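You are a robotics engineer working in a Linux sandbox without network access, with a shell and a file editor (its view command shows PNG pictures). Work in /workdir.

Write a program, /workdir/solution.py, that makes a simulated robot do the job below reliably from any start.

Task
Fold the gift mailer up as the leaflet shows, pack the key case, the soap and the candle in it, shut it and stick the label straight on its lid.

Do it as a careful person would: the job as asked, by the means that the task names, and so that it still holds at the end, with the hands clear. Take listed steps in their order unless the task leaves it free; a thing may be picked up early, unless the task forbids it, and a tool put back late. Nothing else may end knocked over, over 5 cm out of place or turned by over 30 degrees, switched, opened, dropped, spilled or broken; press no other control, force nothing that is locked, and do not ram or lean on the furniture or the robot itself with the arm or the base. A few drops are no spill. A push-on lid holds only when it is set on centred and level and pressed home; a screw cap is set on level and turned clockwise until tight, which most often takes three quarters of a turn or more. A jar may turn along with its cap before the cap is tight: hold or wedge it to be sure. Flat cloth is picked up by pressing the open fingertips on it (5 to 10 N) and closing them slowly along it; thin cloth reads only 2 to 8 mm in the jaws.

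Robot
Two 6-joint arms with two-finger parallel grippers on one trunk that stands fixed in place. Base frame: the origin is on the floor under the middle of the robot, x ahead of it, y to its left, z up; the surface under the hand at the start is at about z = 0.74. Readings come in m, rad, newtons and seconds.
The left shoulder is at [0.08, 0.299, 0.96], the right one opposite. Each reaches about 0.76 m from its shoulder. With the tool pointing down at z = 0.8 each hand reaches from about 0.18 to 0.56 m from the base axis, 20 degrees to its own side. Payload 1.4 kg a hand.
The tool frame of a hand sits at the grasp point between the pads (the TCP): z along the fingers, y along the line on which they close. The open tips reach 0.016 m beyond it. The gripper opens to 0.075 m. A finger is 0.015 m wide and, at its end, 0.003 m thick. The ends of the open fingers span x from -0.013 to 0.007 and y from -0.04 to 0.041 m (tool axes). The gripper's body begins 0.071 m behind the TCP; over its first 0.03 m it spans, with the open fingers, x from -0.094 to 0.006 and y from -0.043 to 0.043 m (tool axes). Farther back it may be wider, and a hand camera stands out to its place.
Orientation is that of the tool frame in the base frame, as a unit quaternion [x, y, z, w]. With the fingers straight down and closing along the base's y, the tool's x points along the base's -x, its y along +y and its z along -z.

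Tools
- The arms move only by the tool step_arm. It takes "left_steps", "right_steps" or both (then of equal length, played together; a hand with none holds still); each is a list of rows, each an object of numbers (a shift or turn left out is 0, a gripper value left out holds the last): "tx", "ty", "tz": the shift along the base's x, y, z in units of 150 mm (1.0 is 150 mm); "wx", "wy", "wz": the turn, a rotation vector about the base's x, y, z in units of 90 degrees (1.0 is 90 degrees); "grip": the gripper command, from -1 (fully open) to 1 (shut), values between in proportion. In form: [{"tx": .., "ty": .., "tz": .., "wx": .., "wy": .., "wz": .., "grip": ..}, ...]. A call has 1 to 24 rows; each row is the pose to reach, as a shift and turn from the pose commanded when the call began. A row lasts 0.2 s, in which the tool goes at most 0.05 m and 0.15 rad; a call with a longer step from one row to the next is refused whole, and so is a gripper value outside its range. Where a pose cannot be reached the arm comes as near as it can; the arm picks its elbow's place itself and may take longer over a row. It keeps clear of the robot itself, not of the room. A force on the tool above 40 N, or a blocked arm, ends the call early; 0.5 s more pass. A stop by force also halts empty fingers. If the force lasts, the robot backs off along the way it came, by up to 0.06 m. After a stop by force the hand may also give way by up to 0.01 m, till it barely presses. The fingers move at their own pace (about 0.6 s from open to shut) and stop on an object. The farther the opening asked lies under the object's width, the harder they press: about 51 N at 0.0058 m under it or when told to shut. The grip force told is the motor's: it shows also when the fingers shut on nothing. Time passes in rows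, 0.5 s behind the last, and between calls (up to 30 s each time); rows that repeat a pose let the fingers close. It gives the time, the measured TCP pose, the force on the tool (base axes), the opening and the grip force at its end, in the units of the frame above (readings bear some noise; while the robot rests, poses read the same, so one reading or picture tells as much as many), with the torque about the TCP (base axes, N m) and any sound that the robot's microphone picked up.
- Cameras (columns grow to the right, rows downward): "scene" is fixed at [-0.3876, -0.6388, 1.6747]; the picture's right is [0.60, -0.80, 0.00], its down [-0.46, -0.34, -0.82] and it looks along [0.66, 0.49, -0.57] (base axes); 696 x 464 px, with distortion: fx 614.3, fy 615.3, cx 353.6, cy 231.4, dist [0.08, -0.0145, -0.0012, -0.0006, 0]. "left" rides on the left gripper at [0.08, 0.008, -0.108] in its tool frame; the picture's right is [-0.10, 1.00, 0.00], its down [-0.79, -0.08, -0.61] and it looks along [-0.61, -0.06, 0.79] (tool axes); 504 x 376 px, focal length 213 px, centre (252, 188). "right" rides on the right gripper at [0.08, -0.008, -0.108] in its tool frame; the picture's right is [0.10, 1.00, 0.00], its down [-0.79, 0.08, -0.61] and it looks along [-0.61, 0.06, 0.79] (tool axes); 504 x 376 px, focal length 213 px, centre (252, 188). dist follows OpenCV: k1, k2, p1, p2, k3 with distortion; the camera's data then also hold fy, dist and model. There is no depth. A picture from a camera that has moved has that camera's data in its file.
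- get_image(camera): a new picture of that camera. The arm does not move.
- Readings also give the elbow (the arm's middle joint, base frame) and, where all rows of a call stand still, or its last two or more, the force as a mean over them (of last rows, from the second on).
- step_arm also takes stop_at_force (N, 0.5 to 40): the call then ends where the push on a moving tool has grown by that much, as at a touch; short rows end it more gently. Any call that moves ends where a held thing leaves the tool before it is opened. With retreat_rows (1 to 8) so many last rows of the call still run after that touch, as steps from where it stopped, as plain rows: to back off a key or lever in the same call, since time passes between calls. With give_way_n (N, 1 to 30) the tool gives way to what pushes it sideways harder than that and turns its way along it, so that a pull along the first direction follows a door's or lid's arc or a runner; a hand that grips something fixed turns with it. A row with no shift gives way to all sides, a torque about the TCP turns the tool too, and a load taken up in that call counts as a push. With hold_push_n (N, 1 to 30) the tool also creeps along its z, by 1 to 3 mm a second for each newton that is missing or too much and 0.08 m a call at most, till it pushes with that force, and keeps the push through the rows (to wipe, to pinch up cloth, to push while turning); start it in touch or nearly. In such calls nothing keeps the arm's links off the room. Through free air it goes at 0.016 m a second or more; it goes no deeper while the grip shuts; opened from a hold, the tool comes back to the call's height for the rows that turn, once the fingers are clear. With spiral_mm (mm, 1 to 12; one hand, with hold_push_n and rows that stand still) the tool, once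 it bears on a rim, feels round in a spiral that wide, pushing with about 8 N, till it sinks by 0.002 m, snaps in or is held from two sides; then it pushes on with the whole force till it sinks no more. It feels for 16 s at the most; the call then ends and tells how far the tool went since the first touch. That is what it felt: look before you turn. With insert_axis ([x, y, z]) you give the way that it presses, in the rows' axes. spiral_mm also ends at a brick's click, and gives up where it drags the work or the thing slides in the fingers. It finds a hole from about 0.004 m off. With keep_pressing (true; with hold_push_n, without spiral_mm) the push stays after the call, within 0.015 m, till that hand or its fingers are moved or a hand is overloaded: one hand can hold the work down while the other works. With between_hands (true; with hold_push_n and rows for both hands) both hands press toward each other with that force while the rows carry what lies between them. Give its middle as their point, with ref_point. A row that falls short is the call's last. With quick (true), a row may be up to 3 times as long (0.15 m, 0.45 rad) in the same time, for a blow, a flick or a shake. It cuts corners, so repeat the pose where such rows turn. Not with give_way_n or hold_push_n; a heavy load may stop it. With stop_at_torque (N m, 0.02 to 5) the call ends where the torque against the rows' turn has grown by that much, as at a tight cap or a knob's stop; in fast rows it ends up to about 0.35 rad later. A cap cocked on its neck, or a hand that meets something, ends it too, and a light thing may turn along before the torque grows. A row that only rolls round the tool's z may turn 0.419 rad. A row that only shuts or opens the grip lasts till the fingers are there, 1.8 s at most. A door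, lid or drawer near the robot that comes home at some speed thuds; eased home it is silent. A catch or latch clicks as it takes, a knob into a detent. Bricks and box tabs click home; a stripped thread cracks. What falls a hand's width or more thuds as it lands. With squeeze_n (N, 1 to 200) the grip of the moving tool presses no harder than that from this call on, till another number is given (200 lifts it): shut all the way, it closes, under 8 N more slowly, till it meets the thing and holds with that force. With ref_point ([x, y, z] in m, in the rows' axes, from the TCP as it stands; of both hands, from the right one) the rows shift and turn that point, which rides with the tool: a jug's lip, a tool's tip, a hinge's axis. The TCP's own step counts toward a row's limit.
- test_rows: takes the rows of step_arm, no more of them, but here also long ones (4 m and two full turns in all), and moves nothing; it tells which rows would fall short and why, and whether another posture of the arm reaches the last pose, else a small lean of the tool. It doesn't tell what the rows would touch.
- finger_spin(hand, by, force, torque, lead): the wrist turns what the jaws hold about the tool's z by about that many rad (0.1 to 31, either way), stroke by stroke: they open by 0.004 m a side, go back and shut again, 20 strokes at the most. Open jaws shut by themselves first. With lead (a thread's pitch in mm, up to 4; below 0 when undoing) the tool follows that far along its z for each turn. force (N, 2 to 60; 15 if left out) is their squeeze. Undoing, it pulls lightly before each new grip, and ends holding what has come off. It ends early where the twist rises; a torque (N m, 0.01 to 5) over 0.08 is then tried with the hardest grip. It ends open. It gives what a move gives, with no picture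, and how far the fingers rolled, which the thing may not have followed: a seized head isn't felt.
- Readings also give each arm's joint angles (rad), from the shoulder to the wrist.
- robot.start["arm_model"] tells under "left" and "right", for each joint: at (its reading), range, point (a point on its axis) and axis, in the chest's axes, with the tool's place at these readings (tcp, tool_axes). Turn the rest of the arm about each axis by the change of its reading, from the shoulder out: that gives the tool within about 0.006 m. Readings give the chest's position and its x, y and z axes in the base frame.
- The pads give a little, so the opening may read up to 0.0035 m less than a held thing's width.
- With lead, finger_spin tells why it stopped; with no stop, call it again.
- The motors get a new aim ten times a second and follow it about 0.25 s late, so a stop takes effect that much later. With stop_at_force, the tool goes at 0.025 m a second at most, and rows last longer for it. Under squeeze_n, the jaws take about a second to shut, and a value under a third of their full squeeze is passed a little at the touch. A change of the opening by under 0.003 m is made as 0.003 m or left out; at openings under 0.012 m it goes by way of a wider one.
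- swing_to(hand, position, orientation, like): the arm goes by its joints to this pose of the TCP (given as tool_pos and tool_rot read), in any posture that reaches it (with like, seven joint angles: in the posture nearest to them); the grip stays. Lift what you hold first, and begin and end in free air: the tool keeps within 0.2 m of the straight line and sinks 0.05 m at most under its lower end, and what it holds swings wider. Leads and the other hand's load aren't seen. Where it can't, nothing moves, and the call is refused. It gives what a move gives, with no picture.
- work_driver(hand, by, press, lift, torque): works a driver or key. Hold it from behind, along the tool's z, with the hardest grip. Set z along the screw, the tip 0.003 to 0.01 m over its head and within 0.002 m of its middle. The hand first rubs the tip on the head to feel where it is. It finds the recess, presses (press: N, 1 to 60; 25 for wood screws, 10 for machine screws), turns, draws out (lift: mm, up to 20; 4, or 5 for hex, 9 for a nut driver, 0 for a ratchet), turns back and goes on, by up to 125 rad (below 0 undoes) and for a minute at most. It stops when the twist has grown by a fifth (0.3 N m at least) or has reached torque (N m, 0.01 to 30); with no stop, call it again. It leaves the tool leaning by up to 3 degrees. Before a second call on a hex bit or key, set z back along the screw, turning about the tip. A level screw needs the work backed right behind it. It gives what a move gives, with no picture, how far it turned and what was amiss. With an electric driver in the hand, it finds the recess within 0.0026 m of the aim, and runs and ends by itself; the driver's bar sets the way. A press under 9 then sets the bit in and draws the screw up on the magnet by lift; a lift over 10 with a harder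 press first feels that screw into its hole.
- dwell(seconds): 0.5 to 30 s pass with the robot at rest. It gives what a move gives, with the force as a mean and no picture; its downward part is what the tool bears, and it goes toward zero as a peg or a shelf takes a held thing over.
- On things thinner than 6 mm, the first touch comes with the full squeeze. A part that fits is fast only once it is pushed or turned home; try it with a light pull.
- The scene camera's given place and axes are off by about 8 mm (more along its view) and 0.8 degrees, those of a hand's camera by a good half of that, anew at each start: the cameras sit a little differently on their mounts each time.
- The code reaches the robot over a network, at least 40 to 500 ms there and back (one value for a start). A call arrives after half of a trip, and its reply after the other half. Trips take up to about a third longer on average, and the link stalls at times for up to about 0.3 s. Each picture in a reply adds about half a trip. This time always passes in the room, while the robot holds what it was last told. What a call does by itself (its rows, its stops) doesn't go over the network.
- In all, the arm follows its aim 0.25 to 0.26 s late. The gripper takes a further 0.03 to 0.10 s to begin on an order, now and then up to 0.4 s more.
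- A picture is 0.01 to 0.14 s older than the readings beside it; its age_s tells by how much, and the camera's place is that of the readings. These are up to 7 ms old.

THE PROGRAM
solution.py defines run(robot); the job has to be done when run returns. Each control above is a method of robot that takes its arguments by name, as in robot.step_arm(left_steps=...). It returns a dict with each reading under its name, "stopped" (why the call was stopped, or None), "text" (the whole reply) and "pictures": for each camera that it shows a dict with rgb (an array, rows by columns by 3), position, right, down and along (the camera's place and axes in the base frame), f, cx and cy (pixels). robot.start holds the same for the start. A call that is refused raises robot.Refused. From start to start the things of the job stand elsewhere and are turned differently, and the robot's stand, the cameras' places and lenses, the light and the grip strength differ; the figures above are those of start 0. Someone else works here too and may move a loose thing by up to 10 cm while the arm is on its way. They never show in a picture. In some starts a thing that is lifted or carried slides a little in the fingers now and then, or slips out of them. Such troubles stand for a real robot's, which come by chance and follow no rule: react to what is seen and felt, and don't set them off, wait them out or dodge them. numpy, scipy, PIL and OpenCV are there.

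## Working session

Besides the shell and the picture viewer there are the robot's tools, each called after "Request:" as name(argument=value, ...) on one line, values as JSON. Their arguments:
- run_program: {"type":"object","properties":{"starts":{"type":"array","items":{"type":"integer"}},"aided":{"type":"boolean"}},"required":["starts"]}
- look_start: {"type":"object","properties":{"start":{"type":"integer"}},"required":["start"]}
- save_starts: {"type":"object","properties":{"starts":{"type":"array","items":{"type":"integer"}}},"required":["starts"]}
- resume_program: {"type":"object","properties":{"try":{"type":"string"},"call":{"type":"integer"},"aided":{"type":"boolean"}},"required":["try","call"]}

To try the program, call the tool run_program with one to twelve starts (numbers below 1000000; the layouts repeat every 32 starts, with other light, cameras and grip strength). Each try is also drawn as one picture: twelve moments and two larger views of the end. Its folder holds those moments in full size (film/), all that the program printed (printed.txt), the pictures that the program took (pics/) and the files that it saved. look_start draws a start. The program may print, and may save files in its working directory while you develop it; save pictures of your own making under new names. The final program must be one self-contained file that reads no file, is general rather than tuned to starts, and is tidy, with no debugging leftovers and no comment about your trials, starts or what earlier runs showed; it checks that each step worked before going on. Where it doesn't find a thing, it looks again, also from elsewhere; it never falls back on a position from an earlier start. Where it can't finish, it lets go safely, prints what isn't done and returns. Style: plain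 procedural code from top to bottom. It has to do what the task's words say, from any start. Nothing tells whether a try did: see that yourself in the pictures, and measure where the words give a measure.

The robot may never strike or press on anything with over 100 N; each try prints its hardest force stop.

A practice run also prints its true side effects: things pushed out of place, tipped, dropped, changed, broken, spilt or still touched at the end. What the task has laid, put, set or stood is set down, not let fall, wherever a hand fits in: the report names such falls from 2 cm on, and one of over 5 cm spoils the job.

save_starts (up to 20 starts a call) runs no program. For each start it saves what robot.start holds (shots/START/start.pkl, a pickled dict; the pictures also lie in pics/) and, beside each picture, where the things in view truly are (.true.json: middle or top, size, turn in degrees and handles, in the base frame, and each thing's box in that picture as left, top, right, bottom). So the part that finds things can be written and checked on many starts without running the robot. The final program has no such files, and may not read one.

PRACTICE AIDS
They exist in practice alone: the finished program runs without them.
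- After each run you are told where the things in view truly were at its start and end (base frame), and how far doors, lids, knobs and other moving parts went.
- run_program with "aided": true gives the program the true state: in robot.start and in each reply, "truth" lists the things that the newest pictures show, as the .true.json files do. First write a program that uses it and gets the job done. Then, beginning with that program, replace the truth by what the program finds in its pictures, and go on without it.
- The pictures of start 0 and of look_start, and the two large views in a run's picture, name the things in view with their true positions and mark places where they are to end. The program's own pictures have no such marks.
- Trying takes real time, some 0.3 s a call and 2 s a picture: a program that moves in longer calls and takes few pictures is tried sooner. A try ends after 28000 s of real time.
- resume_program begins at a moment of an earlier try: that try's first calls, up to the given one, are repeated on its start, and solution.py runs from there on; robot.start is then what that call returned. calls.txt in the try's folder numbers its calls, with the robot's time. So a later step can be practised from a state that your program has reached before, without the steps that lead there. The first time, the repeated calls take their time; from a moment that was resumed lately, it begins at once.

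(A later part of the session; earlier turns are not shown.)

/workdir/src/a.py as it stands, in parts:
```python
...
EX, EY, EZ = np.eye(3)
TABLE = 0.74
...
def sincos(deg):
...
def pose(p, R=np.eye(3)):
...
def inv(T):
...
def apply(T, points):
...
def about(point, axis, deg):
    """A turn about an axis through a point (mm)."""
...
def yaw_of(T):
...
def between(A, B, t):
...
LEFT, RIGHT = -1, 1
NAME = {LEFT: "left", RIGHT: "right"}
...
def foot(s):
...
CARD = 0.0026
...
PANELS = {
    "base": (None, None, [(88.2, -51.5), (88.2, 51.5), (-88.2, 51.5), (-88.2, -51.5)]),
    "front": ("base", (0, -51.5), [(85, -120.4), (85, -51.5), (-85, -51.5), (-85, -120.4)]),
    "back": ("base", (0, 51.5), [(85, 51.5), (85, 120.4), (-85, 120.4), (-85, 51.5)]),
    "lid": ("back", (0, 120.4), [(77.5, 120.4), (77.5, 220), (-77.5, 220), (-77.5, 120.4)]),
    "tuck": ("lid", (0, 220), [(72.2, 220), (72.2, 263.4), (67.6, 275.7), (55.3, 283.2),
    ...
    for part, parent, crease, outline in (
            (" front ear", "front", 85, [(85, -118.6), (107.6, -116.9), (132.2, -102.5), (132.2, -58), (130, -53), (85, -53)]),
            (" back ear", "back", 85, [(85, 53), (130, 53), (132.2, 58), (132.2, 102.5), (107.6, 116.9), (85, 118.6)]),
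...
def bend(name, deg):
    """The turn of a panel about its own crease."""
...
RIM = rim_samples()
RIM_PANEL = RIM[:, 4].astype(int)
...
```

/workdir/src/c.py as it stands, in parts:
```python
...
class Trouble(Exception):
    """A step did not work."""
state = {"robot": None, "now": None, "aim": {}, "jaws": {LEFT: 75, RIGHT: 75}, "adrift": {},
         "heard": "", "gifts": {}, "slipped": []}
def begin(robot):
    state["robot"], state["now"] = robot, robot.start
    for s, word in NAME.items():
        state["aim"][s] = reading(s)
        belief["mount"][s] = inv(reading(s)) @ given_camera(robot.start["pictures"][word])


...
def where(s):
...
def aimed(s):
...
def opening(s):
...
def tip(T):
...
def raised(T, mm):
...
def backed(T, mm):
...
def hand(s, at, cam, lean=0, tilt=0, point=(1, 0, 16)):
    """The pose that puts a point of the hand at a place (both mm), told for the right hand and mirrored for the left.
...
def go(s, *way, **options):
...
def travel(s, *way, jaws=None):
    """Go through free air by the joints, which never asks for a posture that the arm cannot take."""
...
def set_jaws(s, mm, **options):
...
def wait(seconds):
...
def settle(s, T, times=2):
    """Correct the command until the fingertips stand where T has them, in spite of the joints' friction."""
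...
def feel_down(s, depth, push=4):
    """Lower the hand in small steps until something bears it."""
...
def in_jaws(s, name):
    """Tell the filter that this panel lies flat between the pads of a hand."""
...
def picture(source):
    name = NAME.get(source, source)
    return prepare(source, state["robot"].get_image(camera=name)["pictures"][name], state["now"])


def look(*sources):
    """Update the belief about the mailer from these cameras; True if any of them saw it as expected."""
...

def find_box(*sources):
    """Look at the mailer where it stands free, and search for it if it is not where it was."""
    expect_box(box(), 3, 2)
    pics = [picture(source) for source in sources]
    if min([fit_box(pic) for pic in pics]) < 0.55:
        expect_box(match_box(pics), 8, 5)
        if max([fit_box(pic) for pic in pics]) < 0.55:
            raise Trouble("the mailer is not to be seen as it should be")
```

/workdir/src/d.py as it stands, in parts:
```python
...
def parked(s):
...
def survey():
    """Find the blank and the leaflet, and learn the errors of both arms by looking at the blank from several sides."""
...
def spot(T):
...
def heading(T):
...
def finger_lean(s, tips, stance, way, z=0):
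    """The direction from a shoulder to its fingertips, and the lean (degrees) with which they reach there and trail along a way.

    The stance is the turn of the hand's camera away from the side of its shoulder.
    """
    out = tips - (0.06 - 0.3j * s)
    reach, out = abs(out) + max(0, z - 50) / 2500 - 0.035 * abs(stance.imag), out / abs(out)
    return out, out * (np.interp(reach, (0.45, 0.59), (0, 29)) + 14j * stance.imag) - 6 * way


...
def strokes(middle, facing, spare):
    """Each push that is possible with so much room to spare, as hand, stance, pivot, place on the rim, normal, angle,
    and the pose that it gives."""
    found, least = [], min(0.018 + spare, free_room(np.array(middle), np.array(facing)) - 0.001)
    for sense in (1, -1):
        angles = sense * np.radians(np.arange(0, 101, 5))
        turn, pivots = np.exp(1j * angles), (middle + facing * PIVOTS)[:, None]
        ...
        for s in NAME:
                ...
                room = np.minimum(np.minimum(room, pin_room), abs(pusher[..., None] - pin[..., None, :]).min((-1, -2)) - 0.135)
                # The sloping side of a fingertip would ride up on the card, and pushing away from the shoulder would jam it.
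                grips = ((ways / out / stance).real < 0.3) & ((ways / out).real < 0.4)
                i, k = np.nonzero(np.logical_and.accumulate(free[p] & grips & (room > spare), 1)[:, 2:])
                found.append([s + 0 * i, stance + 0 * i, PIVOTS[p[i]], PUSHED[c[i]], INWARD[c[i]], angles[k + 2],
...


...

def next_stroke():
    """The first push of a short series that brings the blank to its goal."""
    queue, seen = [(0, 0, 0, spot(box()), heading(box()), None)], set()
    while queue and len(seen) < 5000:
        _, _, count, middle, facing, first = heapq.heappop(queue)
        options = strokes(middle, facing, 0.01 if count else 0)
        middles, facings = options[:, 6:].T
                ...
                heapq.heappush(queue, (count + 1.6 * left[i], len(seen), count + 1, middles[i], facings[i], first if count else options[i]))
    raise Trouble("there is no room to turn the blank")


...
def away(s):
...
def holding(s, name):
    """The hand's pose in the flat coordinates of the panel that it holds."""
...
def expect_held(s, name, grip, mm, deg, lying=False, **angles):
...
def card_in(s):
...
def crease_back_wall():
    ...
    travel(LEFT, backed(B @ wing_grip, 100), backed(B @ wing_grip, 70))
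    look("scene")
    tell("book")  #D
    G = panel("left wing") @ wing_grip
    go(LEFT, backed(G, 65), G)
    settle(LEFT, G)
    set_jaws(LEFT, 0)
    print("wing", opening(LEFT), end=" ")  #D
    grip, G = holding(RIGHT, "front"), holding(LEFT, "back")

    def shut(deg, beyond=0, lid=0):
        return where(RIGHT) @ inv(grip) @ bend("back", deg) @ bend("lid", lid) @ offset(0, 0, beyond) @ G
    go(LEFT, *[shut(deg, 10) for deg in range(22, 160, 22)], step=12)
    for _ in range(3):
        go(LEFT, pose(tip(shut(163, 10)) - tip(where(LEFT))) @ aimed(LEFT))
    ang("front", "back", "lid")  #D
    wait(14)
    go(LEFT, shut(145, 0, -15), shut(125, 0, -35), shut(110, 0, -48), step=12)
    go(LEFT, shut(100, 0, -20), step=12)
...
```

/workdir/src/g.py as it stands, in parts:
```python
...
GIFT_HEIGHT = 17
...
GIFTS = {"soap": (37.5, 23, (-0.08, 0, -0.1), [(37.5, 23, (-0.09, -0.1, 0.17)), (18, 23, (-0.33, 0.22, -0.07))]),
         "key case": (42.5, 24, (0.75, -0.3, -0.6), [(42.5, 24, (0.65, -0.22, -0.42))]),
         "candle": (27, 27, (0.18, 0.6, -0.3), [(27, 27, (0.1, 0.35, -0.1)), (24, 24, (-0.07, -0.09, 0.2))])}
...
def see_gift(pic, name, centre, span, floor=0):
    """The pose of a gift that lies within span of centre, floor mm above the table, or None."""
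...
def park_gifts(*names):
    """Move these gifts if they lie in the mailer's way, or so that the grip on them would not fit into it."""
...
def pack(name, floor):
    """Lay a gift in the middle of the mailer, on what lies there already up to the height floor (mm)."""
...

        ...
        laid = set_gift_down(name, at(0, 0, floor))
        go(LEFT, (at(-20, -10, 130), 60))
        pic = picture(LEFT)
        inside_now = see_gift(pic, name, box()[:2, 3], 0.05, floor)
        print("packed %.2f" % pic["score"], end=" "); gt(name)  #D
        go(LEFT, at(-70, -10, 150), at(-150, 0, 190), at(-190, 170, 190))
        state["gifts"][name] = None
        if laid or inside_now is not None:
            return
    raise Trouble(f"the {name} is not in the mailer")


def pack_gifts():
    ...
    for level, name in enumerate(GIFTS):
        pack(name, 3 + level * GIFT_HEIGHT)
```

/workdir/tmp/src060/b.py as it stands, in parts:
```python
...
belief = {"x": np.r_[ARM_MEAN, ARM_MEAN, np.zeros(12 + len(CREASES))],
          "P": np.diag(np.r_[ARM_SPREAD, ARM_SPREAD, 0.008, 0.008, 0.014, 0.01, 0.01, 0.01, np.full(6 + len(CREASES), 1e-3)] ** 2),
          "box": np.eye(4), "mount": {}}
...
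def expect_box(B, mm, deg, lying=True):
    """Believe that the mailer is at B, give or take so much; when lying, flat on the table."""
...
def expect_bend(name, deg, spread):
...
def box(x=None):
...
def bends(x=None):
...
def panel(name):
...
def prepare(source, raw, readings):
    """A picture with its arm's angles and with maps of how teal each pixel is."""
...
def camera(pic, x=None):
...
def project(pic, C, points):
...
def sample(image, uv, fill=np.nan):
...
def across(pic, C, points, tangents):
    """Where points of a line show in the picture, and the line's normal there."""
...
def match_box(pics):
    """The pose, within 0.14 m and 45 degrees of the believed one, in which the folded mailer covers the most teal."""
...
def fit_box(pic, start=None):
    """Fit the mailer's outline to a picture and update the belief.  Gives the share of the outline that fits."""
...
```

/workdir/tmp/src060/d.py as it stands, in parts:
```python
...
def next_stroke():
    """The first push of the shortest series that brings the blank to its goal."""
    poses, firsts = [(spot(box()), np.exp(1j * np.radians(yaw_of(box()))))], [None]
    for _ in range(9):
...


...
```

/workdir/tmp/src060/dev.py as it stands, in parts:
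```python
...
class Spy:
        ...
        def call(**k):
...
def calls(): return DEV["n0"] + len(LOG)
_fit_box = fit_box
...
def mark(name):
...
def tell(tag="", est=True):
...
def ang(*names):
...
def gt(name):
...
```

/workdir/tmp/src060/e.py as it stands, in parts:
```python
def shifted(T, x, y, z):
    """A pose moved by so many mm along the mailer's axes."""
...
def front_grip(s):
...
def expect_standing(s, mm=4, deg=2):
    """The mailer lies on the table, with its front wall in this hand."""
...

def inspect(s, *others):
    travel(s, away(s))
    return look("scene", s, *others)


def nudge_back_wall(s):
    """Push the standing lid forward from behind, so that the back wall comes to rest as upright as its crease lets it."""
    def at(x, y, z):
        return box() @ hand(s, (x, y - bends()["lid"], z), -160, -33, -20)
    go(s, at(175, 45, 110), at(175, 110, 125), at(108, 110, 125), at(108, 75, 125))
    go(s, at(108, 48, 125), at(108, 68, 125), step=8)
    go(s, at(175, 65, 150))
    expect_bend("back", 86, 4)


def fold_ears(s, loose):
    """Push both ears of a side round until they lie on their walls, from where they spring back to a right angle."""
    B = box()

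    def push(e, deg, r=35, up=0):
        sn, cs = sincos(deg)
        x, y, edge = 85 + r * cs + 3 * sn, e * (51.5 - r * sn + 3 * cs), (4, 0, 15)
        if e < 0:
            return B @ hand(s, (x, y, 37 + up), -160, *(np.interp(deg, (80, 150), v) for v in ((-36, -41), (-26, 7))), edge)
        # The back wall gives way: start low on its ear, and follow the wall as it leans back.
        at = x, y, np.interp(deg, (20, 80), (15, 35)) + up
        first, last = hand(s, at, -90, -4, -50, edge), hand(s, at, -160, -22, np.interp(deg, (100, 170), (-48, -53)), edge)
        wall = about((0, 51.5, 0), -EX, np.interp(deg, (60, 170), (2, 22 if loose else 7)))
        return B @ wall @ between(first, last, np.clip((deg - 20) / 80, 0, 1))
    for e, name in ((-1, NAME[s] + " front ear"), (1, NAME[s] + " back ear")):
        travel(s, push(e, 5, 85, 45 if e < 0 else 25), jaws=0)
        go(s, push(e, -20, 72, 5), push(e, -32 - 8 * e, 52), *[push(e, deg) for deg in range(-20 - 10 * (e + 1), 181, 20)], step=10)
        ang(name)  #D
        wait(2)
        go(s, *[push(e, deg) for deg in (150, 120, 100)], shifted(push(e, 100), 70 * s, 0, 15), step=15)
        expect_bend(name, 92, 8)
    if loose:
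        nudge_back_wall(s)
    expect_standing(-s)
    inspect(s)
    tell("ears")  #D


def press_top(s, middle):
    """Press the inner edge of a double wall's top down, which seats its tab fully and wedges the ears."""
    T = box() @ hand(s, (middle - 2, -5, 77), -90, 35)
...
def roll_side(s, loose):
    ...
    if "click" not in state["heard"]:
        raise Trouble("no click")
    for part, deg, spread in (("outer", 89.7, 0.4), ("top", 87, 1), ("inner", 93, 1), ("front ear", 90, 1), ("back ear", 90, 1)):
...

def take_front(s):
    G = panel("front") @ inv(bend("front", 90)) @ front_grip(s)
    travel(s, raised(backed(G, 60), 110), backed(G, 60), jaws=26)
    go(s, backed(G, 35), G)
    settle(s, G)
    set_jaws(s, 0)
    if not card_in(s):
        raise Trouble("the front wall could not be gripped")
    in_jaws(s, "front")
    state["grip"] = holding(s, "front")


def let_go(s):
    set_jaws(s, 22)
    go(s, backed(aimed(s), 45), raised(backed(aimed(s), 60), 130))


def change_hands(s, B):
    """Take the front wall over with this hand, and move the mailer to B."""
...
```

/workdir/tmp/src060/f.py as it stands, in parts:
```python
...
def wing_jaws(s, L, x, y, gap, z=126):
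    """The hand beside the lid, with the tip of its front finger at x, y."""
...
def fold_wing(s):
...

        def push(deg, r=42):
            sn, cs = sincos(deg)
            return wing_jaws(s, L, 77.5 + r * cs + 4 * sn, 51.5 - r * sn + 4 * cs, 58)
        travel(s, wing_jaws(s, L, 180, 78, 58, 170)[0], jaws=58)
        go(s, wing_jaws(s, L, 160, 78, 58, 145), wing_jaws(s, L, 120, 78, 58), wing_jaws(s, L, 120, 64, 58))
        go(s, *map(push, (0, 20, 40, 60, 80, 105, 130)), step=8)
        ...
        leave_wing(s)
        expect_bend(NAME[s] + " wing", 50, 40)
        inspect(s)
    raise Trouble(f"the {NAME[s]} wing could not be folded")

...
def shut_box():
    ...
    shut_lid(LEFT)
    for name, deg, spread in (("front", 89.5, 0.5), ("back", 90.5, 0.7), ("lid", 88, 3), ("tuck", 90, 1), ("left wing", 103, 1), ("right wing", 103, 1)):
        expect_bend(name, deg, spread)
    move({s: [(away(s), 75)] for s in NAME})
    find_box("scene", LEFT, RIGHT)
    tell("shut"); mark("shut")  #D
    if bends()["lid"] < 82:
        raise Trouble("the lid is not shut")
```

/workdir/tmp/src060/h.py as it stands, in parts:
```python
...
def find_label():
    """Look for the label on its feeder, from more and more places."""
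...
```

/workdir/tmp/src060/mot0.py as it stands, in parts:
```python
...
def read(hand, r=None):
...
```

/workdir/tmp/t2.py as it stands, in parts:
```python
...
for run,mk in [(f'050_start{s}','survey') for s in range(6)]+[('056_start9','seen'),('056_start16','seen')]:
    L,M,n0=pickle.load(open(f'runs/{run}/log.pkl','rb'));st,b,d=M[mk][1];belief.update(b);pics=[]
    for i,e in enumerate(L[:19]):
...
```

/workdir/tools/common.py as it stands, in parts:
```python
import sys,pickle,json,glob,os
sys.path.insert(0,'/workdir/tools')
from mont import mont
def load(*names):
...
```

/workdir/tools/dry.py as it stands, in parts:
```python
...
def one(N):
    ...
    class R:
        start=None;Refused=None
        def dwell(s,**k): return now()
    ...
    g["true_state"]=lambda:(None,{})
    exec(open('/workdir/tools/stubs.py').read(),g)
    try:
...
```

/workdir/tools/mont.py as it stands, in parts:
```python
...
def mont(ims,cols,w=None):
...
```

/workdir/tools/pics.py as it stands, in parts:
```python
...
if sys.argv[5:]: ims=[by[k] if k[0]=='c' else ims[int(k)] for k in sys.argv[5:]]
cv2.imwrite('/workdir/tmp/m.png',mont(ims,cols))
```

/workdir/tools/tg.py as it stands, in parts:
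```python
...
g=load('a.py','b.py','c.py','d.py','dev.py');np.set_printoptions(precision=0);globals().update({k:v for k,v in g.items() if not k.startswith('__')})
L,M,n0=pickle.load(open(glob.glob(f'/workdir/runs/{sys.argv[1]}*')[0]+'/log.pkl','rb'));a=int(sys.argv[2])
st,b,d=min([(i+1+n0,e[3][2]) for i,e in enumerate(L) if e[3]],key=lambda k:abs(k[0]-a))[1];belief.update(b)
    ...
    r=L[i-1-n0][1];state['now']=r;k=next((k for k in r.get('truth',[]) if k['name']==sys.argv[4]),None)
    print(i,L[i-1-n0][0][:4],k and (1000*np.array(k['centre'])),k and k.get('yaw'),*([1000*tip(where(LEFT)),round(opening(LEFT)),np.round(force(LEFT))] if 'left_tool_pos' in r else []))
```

```bash
cd /workdir; python3 - <<'E'
s=open('src/d.py').read()
s=s.replace("+ 14j * stance.imag) - 6 * way\n","+ 14j * stance.imag - 10 * np.maximum(0, (way / out).real)) - 6 * way\n")
s=s.replace('''                # The sloping side of a fingertip would ride up on the card, and pushing away from the shoulder would jam it.
                grips = ((ways / out / stance).real < 0.3) & ((ways / out).real < 0.4)
''','''                # The sloping side of a fingertip would ride up on the card, and far out it cannot trail in a push away from the shoulder.
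                grips = ((ways / out / stance).real < 0.3) & ((ways / out).real < np.interp(abs(tips - spot(pose(foot(s)))), (0.37, 0.45), (1.1, 0.4)))
''')
s=s.replace('''def next_stroke():
    """The first push of a short series that brings the blank to its goal."""''','''def next_stroke(spare=0.01):
    """The first push of a short series that brings the blank to its goal, if need be with less room to spare."""''')
s=s.replace("strokes(middle, facing, 0.01 if count else 0)","strokes(middle, facing, spare if count else spare - 0.01)")
s=s.replace('''    raise Trouble("there is no room to turn the blank")''','''    if spare < 0:
        raise Trouble("there is no room to turn the blank")
    return next_stroke(spare - 0.008)''')
open('src/d.py','w').write(s)
E
export OMP_NUM_THREADS=1
for k in 1 2 3; do (python3 tmp/r2.py 1 0 $k > tmp/o1 &  python3 tmp/r2.py 1 1 $k > tmp/o2; wait); cat tmp/o1 tmp/o2 | grep -v ': 0s' | grep -v ': [^ ]* 0s'; done
```

```text
 2 0.47 -0.01 -172: L65(g32) L15 0s
 8 0.48 0.20   95: L-15 R-55 R-10'(g39) L-60' R-40' 5s
12 0.52 0.06   56: R-35 R-30' R-55(g35) L-30' 1s
16 0.46 -0.10   30: L-55' R-45(g36) R-25 1s
24 0.47 -0.06  -67: L20 R-40 0s
 1 0.48 0.04  119: L45(g27) L45 R35' L35(g38) 1s
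17 0.47 0.06 -139: L35 L15 0s
25 0.39 0.06 -148: L35' L20 0s
29 0.50 -0.00   41: R-20(g26) R-10' L-25' R-50 L-25' 4s
 8 0.48 0.20   95: L-15 R-55 L-45' R-50(g39) R-25 6s
12 0.52 0.06   56: R-35 R-30' R-55(g37) L-25' 1s
16 0.46 -0.10   30: R-25 L-30' R-60(g31) 1s
24 0.47 -0.06  -67: L20 R-30 0s
30 0.32 0.02 -120: L25(g26) R10' 0s
 1 0.48 0.04  119: L45(g27) L55 R25' L35 1s
25 0.39 0.06 -148: L45 L10 L-20' L20 4s
29 0.50 -0.00   41: R-20 L-55' R-35 R-25 1s
 2 0.47 -0.01 -172: L65(g32) L20 0s
 8 0.48 0.20   95: L-15 R-40' L-35 R-25' R-50 L-25' 6s
12 0.52 0.06   56: R-35 R-40' R-45(g38) L-30' 1s
16 0.46 -0.10   30: L-55' R-45(g35) L-20' 1s
24 0.47 -0.06  -67: L20 R-30 0s
30 0.32 0.02 -120: L25(g26) R10' 0s
 1 0.48 0.04  119: L45(g27) R30' L75(g28) 1s
25 0.39 0.06 -148: L40' R10'(s0.01) 102s
29 0.50 -0.00   41: R-20(g26) L-55' R-35 R-25(g38) 1s
```

```bash
cd /workdir; cat > tmp/t.py <<'E'
import sys,time; sys.path.insert(0,'/workdir/tools')
from common import *
g=load('a.py','b.py','c.py','d.py','e.py','f.py','g.py','h.py','dev.py');globals().update({k:v for k,v in g.items() if not k.startswith('__')})
def ridge(pic,name,deg):
    T=panel(PANELS[name][0])@bend(name,deg);rim=RIM[(RIM_PANEL==list(PANELS).index(name))&(abs(RIM[:,1])>0.103)&(abs(RIM[:,0])>0.095)]
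    uv,n=across(pic,camera(pic),apply(T,np.c_[rim[:,:2],np.full(len(rim),CARD/2)]),rim[:,2:4]@T[:3,:2].T)
    a,b,c=(sample(pic['teal'],uv+k*n,0) for k in(-2.5,0,2.5));return np.mean(np.minimum(a,c)-b)
for run in ('060_start25','060_start14','060_start0','060_start29','060_start12','060_start22'):
    L,M,n0=pickle.load(open(f'runs/{run}/log.pkl','rb'));last=None;F={}
    for i,e in enumerate(L):
        if 'left_tool_pos' in e[1]: last=e[1]
        for k in e[1].get('truth',[]):
            if 'now' in k: F[k['name'][12:]]=k['now']
        if e[0]=='get_image' and e[2]!='scene' and e[3] and i>M['laid'][0]:
            s=LEFT if e[2]=='left' else RIGHT;belief.update(e[3][2][1]);b=bends()
            if b[e[2]+' front ear']<50 or b[e[2]+' outer']>50: continue
            pic=prepare(s,e[1]['pictures'][e[2]],last);_fit_box(pic)
            for w in('front','back'):
                n=f'{e[2]} {w} ear';sc=[ridge(pic,n,d) for d in range(40,141,4)];print(run,i+1,n,'true %.0f'%F[n],'best',40+4*np.argmax(sc),' '.join('%d'%(100*v) for v in sc))
E
python3 tmp/t.py
```

```text
060_start25 167 left front ear true 98 best 104 -1 0 -3 -2 -3 -1 -1 -1 0 -1 -2 -5 -12 -23 -24 -2 18 5 -14 -19 -15 -10 -6 -4 -2 -1
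060_start25 167 left back ear true 98 best 104 -20 -30 -16 -5 -3 -1 0 0 0 -1 -2 -3 -7 -18 -27 -8 16 1 -12 -12 -9 -8 -7 -7 -6 -5
060_start25 221 right front ear true 98 best 100 -3 -5 -3 -1 -3 -4 -2 -2 -3 -5 -8 -12 -17 -12 7 14 -8 -28 -25 -15 -7 -4 -3 -1 -1 -1
060_start25 221 right back ear true 98 best 100 -2 -6 -17 -29 -19 -8 -4 -2 -2 -3 -5 -9 -16 -22 -9 16 6 -16 -22 -13 -8 -6 -6 -5 -3 -2
060_start14 155 left front ear true 96 best 96 -4 -2 -2 -5 -4 -2 -1 0 -3 -5 -6 -13 -24 -11 16 8 -12 -17 -13 -8 -4 -2 -1 0 0 0
060_start14 155 left back ear true 25 best 120 -6 -7 -3 -1 -1 0 0 -1 0 0 0 -1 0 0 0 0 0 -1 -1 0 0 0 0 -1 0 0
060_start0 127 left front ear true 97 best 100 -1 0 -2 -2 -3 -1 0 -1 -2 -3 -5 -8 -15 -19 -2 18 4 -13 -18 -13 -7 -3 -2 0 0 0
060_start0 127 left back ear true 94 best 96 0 -1 -1 -5 -16 -33 -24 -9 -4 -2 -6 -13 -20 -7 14 4 -11 -13 -8 -5 -4 -3 -4 -3 -3 -3
060_start29 310 left front ear true 98 best 112 -2 -3 0 0 -3 -3 -1 -1 0 0 0 -1 -2 -7 -15 -22 -13 5 8 -4 -12 -13 -9 -5 -5 -4
060_start29 310 left back ear true 98 best 108 -26 -18 -8 -4 -2 -1 0 0 0 0 -1 -2 -4 -11 -24 -20 1 6 -6 -9 -7 -4 -3 -5 -5 -6
060_start29 371 right front ear true 98 best 100 -3 -3 -4 -1 -3 -2 0 -1 -2 -3 -6 -12 -18 -11 12 14 -13 -24 -19 -13 -7 -5 0 -2 -1 -2
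060_start29 371 right back ear true 98 best 104 0 -2 -11 -30 -24 -12 -5 -3 0 -2 -4 -7 -12 -24 -20 10 13 -11 -19 -13 -9 -6 -6 -4 -2 -2
060_start12 267 left front ear true 97 best 100 -1 -2 -3 -3 -3 0 0 0 -1 -2 -4 -8 -14 -18 -6 13 8 -9 -16 -13 -8 -4 -2 0 0 0
060_start12 267 left back ear true 97 best 100 -13 -25 -26 -11 -3 -1 -1 0 -1 -2 -4 -8 -17 -23 -8 16 5 -8 -11 -9 -8 -7 -6 -5 -4 -2
060_start12 325 right front ear true 97 best 100 0 -2 -3 -2 -1 0 0 -1 -2 -3 -5 -9 -17 -22 -7 15 6 -13 -23 -20 -13 -7 -5 -2 -1 0
060_start12 325 right back ear true 94 best 100 -2 -4 -10 -23 -24 -13 -6 -3 -1 -1 -2 -6 -16 -29 -18 5 4 -8 -12 -10 -7 -5 -5 -5 -5 -4
060_start22 140 left front ear true 97 best 100 -1 -3 -4 -2 -2 -3 0 -1 -2 -3 -6 -10 -16 -16 0 16 3 -11 -14 -12 -8 -4 -2 -1 -1 0
060_start22 140 left back ear true 97 best 100 -7 -13 -26 -26 -12 -6 -2 -1 -1 -2 -4 -7 -14 -25 -16 11 9 -7 -12 -9 -7 -6 -6 -5 -4 -3
060_start22 196 right front ear true 97 best 96 0 -1 -3 -2 0 0 0 -1 -2 -5 -7 -13 -17 -8 15 9 -12 -22 -16 -10 -7 -3 -1 -1 0 -1
060_start22 196 right back ear true 97 best 104 -2 -5 -13 -25 -21 -10 -6 -2 -1 -2 -3 -6 -12 -25 -23 0 12 -3 -12 -12 -9 -7 -6 -6 -5 -4
```

```bash
cd /workdir; tail -12 runs/060_start29/printed.txt | cut -c1-420; python3 - <<'E'
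import pickle
L,M,n0=pickle.load(open('/workdir/runs/060_start29/log.pkl','rb'));print({k:v[0] for k,v in M.items()})
print([(i+1,e[2],e[3] and round(e[3][1],2)) for i,e in enumerate(L) if e[0]=='get_image' and i>M['wings'][0]])
E
```

```text
<91 48 11> <90 97 57> <90 69 108> <90 70 110> <86 89?> <90 71 109> <86 89?> <90 71 109> <86 89?> HEARD click rolled [-4 -4 3|3 0 1] li=89/93 ba=89 li=-2 lbe=89 lo=90 lt=91/87 fr=89/86 lfe=89 rfe=89
MARK rolled2 415
slid [-8 2 2|3 0 0] li=89/93 ba=89 lo=90 lt=91/87 fr=89/86 lfe=89 ri=85/93 rfe=89
soa 45 packed 0.14 {tip 18 0 -125 z11 tilt 0 box 2 2 -0} key 47 packed 0.72 {tip 15 2 -107 z28 tilt 0 box -3 1 0} can 52 packed 0.44 {tip 15 -2 -90 z46 tilt 0 box -0 2 47} MARK packed 490
slid [-5 -5 2|2 -0 0] li=89/93 ba=89 li=-4 lo=90 lt=90/87 fr=89 ri=86/93 rt=94/87 rfe=90
<172 -2 89?> 5.4 pinched [-5 -4 1|1 -0 1] rw=172 ba=90 lt=89 ro=90 fr=89/86 ri=87/93 rt=93/87
<172 -1 90?> 5.7 MARK wings 518
<90 2 115> <44 115 103 104> <56 115 103 103> <63 112 103 103> <59 108> <92 88> NOFIT 554 shut [?] tu=88 li=91 rw=103 ba=91 li=92/83 lw=103 lo=90 lt=89 ro=90 fr=89 ri=87/93 rt=92/87
MARK shut 555
NOFIT 563 NOFIT 563 turned 0.444 0.122 -67 [?] tu=88 li=91 rw=103 ba=91 li=92/82 lw=103 lo=90 lt=89 ro=90 fr=89 ri=87/93 rt=92/87
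(55, -1, 0) [-1.  2.] pinch (array([-7.,  5., 12.]), 1, 0, [0.815, 0.839]) [ -1. -24.   9.] [2. 0. 2.]
hover 0.86 [1. 3. 0.] NOFIT 602 NOFIT 602 seen 7 2 end (array([-6., -6., -2.]), 0, 2, [0.808, 0.812]) [ 162. -164.  127.] [-0.  0.  1.]
{'laid': 294, 'rolled': 347, 'rolled2': 415, 'packed': 490, 'wings': 518, 'shut': 555}
[(552, 'scene', None), (553, 'left', None), (554, 'right', np.float64(0.88)), (561, 'scene', None), (562, 'left', None), (563, 'right', np.float64(0.91)), (565, 'right', None), (572, 'scene', None), (574, 'scene', None), (575, 'left', np.float64(0.75)), (579, 'left', np.float64(0.77)), (601, 'scene', None), (602, 'left', np.float64(0.76)), (603, 'left', None)]
```

```bash
cd /workdir; cat > tools/ov.py <<'E'
# ov.py RUN scale cols call... : refit these pictures in turn, from the belief of the nearest later snapshot, and draw them
import sys; sys.path.insert(0,'/workdir/tools')
from common import *
g=load('a.py','b.py','c.py','d.py','dev.py');globals().update({k:v for k,v in g.items() if not k.startswith('__')})
L,M,n0=pickle.load(open(glob.glob(f'/workdir/runs/{sys.argv[1]}*')[0]+'/log.pkl','rb'));sc=float(sys.argv[2]);ims=[];first=True
for c in map(int,sys.argv[4:]):
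    i=c-1-n0;e=L[i];last=next(k[1] for k in L[i::-1] if 'left_tool_pos' in k[1])
    if first or os.environ.get('EACH'): st,b,d=next(k[3][2] for k in L[i:] if k[3]);belief.update(b);DEV.update(d);first=False
    pic=prepare({'left':-1,'right':1}.get(e[2],e[2]),e[1]['pictures'][e[2]],last);sh=g['_fit_box'](pic)
    im=cv2.convertScaleAbs(pic['rgb'][...,::-1],alpha=1.3);uv=pic['fit'][0] if 'fit' in pic else project(pic,camera(pic),box()[None,:3,3])
    x0,y0=np.clip(uv.mean(0)-(140,110),0,(im.shape[1]-280,im.shape[0]-220)).astype(int);im=cv2.resize(im[y0:y0+220,x0:x0+280],None,fx=sc,fy=sc,interpolation=cv2.INTER_CUBIC)
    if 'fit' in pic:
        for p,f,fr in zip(*pic['fit'][:3]): cv2.circle(im,(int((p[0]-x0+.5)*8*sc-4),int((p[1]-y0+.5)*8*sc-4)),8,(0,255,0) if f else (0,0,255) if fr else (255,0,255),-1,cv2.LINE_AA,3)
    cv2.putText(im,f'{c} {e[2][0]} {sh:.2f}',(3,12),0,0.45,(0,255,255),1);ims.append(im);DEV['truth']=e[1].get('truth',[]);tell(str(c))
cv2.imwrite('/workdir/tmp/m.png',mont(ims,int(sys.argv[3])))
E
python3 tools/ov.py 060_start29 1.5 3 552 553 554 561 562 563
```

```text
552 [-7 -6 -0|-0 0 0] li=91 rw=103 li=92/83 lw=103 lo=90 lt=89 ro=90 ri=87/93 rt=92/87
553 [-7 -6 -0|-0 -0 0] li=91 rw=103 li=92/83 lw=103 lo=90 lt=89 ro=90 ri=87/93 rt=92/87
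554 [?] tu=88 li=91 rw=103 ba=91 li=92/83 lw=103 lo=90 lt=89 ro=90 fr=89 ri=87/93 rt=92/87
561 [?] tu=88 li=91 rw=103 ba=91 li=92/83 lw=103 lo=90 lt=89 ro=90 fr=89 ri=87/93 rt=92/87
562 [?] tu=88 li=91 rw=103 ba=91 li=92/83 lw=103 lo=90 lt=89 ro=90 fr=89 ri=87/93 rt=92/87
563 [?] tu=88 li=91 rw=103 ba=91 li=92/83 lw=103 lo=90 lt=89 ro=90 fr=89 ri=87/93 rt=92/87
```

View /workdir/tmp/m.png

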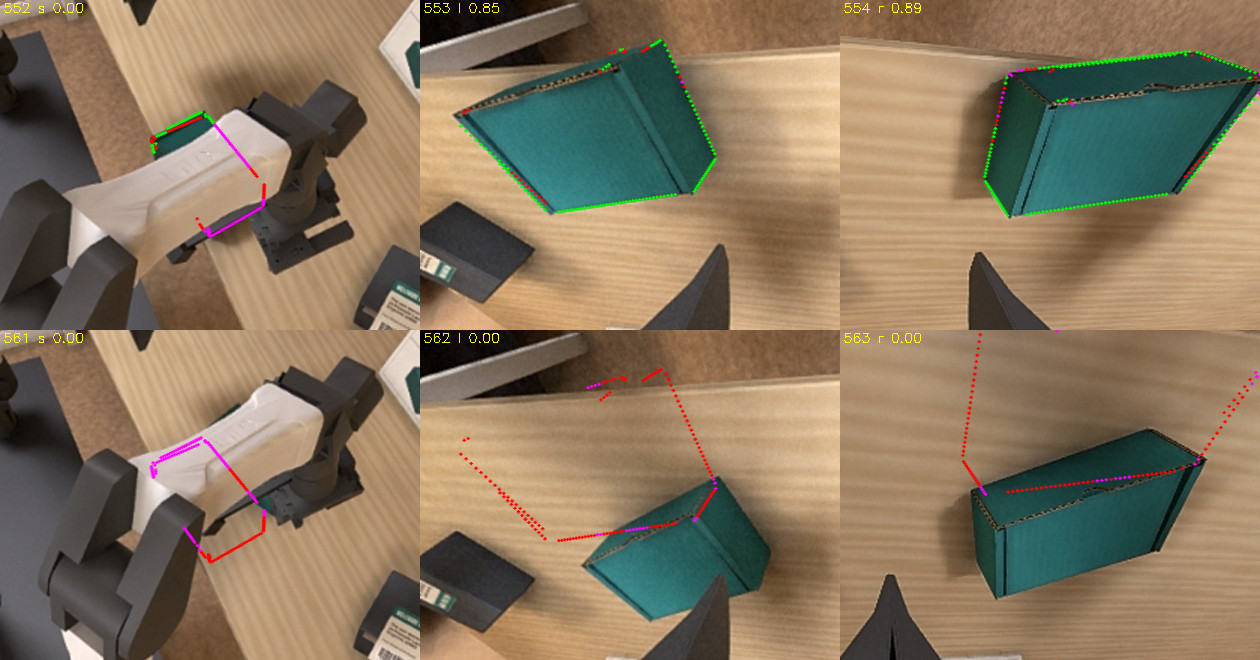

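```bash
cd /workdir; python3 - <<'E'
s=open('src/e.py').read()
a=s.index('def nudge_back_wall(');b=s.index('def press_top(')
s=s[:a]+'''def nudge_back_wall(s):
    """Push the standing lid forward from behind, so that the back wall comes to rest as upright as its crease lets it."""
    def at(x, y, z):
        return box() @ hand(s, (x, y - bends()["lid"], z), -160, -33, -20)
    go(s, at(175, 45, 110), at(175, 128, 118), at(108, 128, 118), at(108, 75, 125))
    go(s, at(108, 44, 125), at(108, 68, 125), step=8)
    go(s, at(175, 65, 150))


def fold_ear(s, e, loose):
    """Push the front (e = -1) or back (e = 1) ear round until it lies on its wall, from where it springs back to a right angle."""
    B = box()

    def push(deg, r=None, up=0):
        (sn, cs), r = sincos(deg), r or 35 + (e > 0) * np.interp(deg, (-10, 40, 80, 110), (0, 6, 5, 0))
        x, y, edge = 85 + r * cs + 3 * sn, e * (51.5 - r * sn + 3 * cs), (4, 0, 15)
        if e < 0:
            return B @ hand(s, (x, y, 37 + up), -160, *(np.interp(deg, (80, 150), v) for v in ((-36, -41), (-26, 7))), edge)
        # The back wall gives way: start low on its ear, and follow the wall as it leans back.
        at = x, y, np.interp(deg, (20, 80), (15, 35)) + up
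        first, last = hand(s, at, -90, -4, -50, edge), hand(s, at, -160, -22, np.interp(deg, (100, 170), (-48, -53)), edge)
        wall = about((0, 51.5, 0), -EX, np.interp(deg, (60, 170), (2, 22 if loose else 7)))
        return B @ wall @ between(first, last, np.clip((deg - 20) / 80, 0, 1))
    travel(s, push(5, 85, 45 if e < 0 else 25), jaws=0)
    go(s, push(-20, 72, 5), push(-32 - 8 * e, 52), *[push(deg) for deg in range(-20 - 10 * (e + 1), 181, 20)], step=10)
    ang(NAME[s] + (" back ear" if e > 0 else " front ear"))  #D
    wait(2)
    go(s, *[push(deg, 35) for deg in (150, 120, 100)], shifted(push(100, 35), 70 * s, 0, 15), step=15)


def ear_stands(pic, name):
    """Whether the brown cut edge on top of an ear shows between teal faces, at about a right angle to its wall."""
    rim = RIM[(RIM_PANEL == list(PANELS).index(name)) & (abs(RIM[:, :2]) > (0.095, 0.103)).all(1)]
    ridges = []
    for deg in range(84, 126, 2):
        T = panel(PANELS[name][0]) @ bend(name, deg)
        uv, normals = across(pic, camera(pic), apply(T, np.c_[rim[:, :2], np.full(len(rim), CARD / 2)]), rim[:, 2:4] @ T[:3, :2].T)
        before, edge, beyond = (sample(pic["teal"], uv + k * normals, 0) for k in (-2.5, 0, 2.5))
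        ridges.append(np.mean(np.minimum(before, beyond) - edge))
    print("%.0f@%d" % (100 * max(ridges), 84 + 2 * np.argmax(ridges)), end=" ")  #D
    return max(ridges) > 0.025


def fold_ears(s, loose):
    """Fold both ears of a side in.  The back wall is loose until the first side is finished."""
    ears = {-1: NAME[s] + " front ear", 1: NAME[s] + " back ear"}
    unfolded = list(ears)
    for _ in range(4):
        for e in unfolded:
            fold_ear(s, e, loose)
            expect_bend(ears[e], 96, 3)
        if loose:
            nudge_back_wall(s)
            expect_bend("back", 88, 6)
        expect_standing(-s)
        pic = inspect(s)
        unfolded = [e for e in ears if not ear_stands(pic, ears[e])]
        tell("ears")  #D
        if not unfolded and bends()["back"] > 82:
            return
    raise Trouble(f"the {NAME[s]} ears do not stand in" if unfolded else "the back wall does not stand upright")


'''+s[b:]
s=s.replace('''def inspect(s, *others):
    travel(s, away(s))
    return look("scene", s, *others)
''','''def inspect(s):
    """Look at the mailer from its side.  Gives the hand's picture."""
    travel(s, away(s))
    look("scene")
    pic = picture(s)
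    fit_box(pic)
    return pic
''')
s=s.replace('raise Trouble("no click")','raise Trouble(f"the tab of the {word} wall does not click home")')
a=s.index('def take_front(');b=s.index('def let_go(')
s=s[:a]+'''def take_front(s):
    for _ in range(3):
        G = panel("front") @ inv(bend("front", 90)) @ front_grip(s)
        travel(s, raised(backed(G, 60), 110), backed(G, 60), jaws=26)
        go(s, backed(G, 35), G)
        settle(s, G)
        set_jaws(s, 0)
        if card_in(s):
            in_jaws(s, "front")
            state["grip"] = holding(s, "front")
            return
        let_go(s)
        travel(s, away(s))
        find_box("scene", s)
    raise Trouble("the front wall could not be gripped")


'''+s[b:]
open('src/e.py','w').write(s)

s=open('src/f.py').read()
s=s.replace('''        def push(deg, r=42):
            sn, cs = sincos(deg)
            return wing_jaws(s, L, 77.5 + r * cs + 4 * sn, 51.5 - r * sn + 4 * cs, 58)
''','''        def push(deg):
            # The lid gives way: start low and far out on the wing.
            (sn, cs), r = sincos(deg), np.interp(deg, (0, 45, 80, 115), (49, 55, 51, 42))
            return wing_jaws(s, L, 77.5 + r * cs + 4 * sn, 51.5 - r * sn + 4 * cs, 58, np.interp(deg, (70, 130), (114, 126)))
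''').replace("wing_jaws(s, L, 160, 78, 58, 145), wing_jaws(s, L, 120, 78, 58), wing_jaws(s, L, 120, 64, 58))","wing_jaws(s, L, 160, 78, 58, 138), wing_jaws(s, L, 126, 78, 58, 114), wing_jaws(s, L, 126, 64, 58, 114))")
s=s.replace('''        expect_bend(NAME[s] + " wing", 50, 40)
        inspect(s)
''','''        expect_bend(NAME[s] + " wing", 30, 15)
        expect_bend("lid", bends()["lid"] + 4, 6)
        expect_box(box(), 5, 3)
        inspect(s)
''')
s=s.replace('("lid", 88, 3), ("tuck", 90, 1)','("lid", 90.5, 0.7), ("tuck", 90, 1)')
s=s.replace('''    find_box("scene", LEFT, RIGHT)
    tell("shut"); mark("shut")  #D
    if bends()["lid"] < 82:
        raise Trouble("the lid is not shut")
''','''    if find_box(LEFT, RIGHT) < 0.65:
        raise Trouble("the lid is not shut")
    tell("shut"); mark("shut")  #D
''')
open('src/f.py','w').write(s)

s=open('src/c.py').read()
a=s.index('def find_box(')
s=s[:a]+'''def find_box(*sources):
    """Look at the mailer where it stands free, and search for it if it is not where it was.  Gives the share of its outline that fits."""
    expect_box(box(), 3, 2)
    pics = [picture(source) for source in sources]
    shares = [fit_box(pic) for pic in pics]
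    if shares[-1] < 0.6:
        expect_box(match_box(pics), 8, 5)
        shares = [fit_box(pic) for pic in pics]
    if max(shares) < 0.55:
        raise Trouble("the mailer is not to be seen as it should be")
    return np.mean(shares)
'''
open('src/c.py','w').write(s)

s=open('src/d.py').read()
s=s.replace('''    look("scene")
    tell("book")  #D
    G = panel("left wing") @ wing_grip
    go(LEFT, backed(G, 65), G)
    settle(LEFT, G)
    set_jaws(LEFT, 0)
    print("wing", opening(LEFT), end=" ")  #D
''','''    look("scene")
    tell("book")  #D
    for _ in range(3):
        G = panel("left wing") @ wing_grip
        go(LEFT, backed(G, 65), G)
        settle(LEFT, G)
        set_jaws(LEFT, 0)
        print("wing", opening(LEFT), end=" ")  #D
        if card_in(LEFT):
            break
        set_jaws(LEFT, 75)
        go(LEFT, backed(G, 70))
        expect_held(RIGHT, "front", grip, 8, 4)
        look("scene", LEFT)
    else:
        raise Trouble("the lid's wing could not be gripped")
''')
open('src/d.py','w').write(s)

s=open('src/g.py').read()
a=s.index('        go(LEFT, (at(-20, -10, 130), 60))');b=s.index('    raise Trouble(f"the {name} is not in the mailer")')
s=s[:a]+'''        go(LEFT, (at(-20, -10, 130), 60))
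        fell_in = not laid and see_gift(picture(LEFT), name, box()[:2, 3], 0.05, floor) is not None
        print("packed", laid, end=" "); gt(name)  #D
        go(LEFT, at(-70, -10, 150), at(-150, 0, 190), at(-190, 170, 190))
        state["gifts"][name] = None
        if laid or fell_in:
            return
'''+s[b:]
open('src/g.py','w').write(s)

open('src/i.py','w').write('''

# ---------------------------------------------------------------- the job

def make_room():
    survey()
    find_label()
    travel(RIGHT, parked(RIGHT))
    park_gifts(*GIFTS)


def clear_hands():
    """Set down what the hands still hold, let go and draw them back."""
    for s in NAME:
        try:
            holds = {k: state["jaws"][k] == 0 and opening(k) > 1 for k in NAME}
            if holds[s] and not holds[-s]:
                feel_down(s, 1000 * (tip(where(s))[2] - TABLE) - 10)
            if holds[s]:
                set_jaws(s, opening(s) + 16, squeeze_n=200)
            if tip(where(s))[2] < TABLE + 0.14:
                go(s, backed(aimed(s), 45), raised(backed(aimed(s), 45), 100))
            travel(s, parked(s))
        except (Trouble, state["robot"].Refused) as trouble:
            print(f"The {NAME[s]} hand could not be drawn back: {trouble}.")


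def run(robot):
    begin(robot)
    steps = [("finding the things", make_room), ("folding the mailer", fold_box), ("packing the gifts", pack_gifts),
             ("shutting the lid", shut_box), ("sticking the label on", stick_label)]
    try:
        while steps:
            steps[0][1]()
            steps.pop(0)
        print("The mailer is folded, packed, shut and labelled.")
    except (Trouble, robot.Refused) as trouble:
        print(f"Stopped because {trouble}.  Not done: {', '.join(name for name, _ in steps)}.")
        import traceback; print([(k.name, k.lineno) for k in traceback.extract_tb(trouble.__traceback__)][1:5], calls())  #D
    clear_hands()
''')
s=open('src/g.py').read().replace('''        pack(name, 3 + level * GIFT_HEIGHT)
''','''        pack(name, 3 + level * GIFT_HEIGHT)
    mark("packed")  #D
''');open('src/g.py','w').write(s)
open('src/p.py','w').write('''_run = run
@guarded
def run(robot):
    _run(Spy(robot))
''')
s=open('tools/b.sh').read().replace("h.py 2>","h.py i.py 2>");open('tools/b.sh','w').write(s)
s=open('tools/stubs.py').read().replace("np.exp(1j * np.radians(yaw_of(box())))","heading(box())")+'''
ear_stands=lambda *a:True
def clear_hands(): pass
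class Trouble2(Exception): pass
''';open('tools/stubs.py','w').write(s)
s=open('tools/dry.py').read().replace("start=None;Refused=None","start=None;Refused=KeyError");open('tools/dry.py','w').write(s)
E
tools/b.sh; sed -n '80,200p' tools/dry.py | cut -c1-250; tail -5 tools/dry.py | cut -c1-300
```

```text
built
        import traceback;REP[([f.lineno for f in traceback.extract_tb(e.__traceback__) if f.filename=='solution.py' and f.name not in('play','move','go','travel','command_for','<listcomp>')][-1],'EXC')].append((0,N,repr(e)[:90]))
def job(N): REP.clear();one(N);return dict(REP)
if __name__=='__main__':
    import multiprocessing as mp
    Ns=[int(a) for a in sys.argv[1:]] or range(32);ALL=collections.defaultdict(list)
    for r in mp.Pool(2).map(job,Ns,1):
        for k,v in r.items(): ALL[k]+=v
    for (l,kind),v in sorted(ALL.items()):
        v.sort();L=list(dict.fromkeys(k[1] for k in v));print(l,kind,'%.2f'%v[0][0],v[0][2],L[:6],len(L),'|',src[l-1].strip()[:70])
    print('dry done')
    for r in mp.Pool(2).map(job,Ns,1):
        for k,v in r.items(): ALL[k]+=v
    for (l,kind),v in sorted(ALL.items()):
        v.sort();L=list(dict.fromkeys(k[1] for k in v));print(l,kind,'%.2f'%v[0][0],v[0][2],L[:6],len(L),'|',src[l-1].strip()[:70])
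    print('dry done')
```

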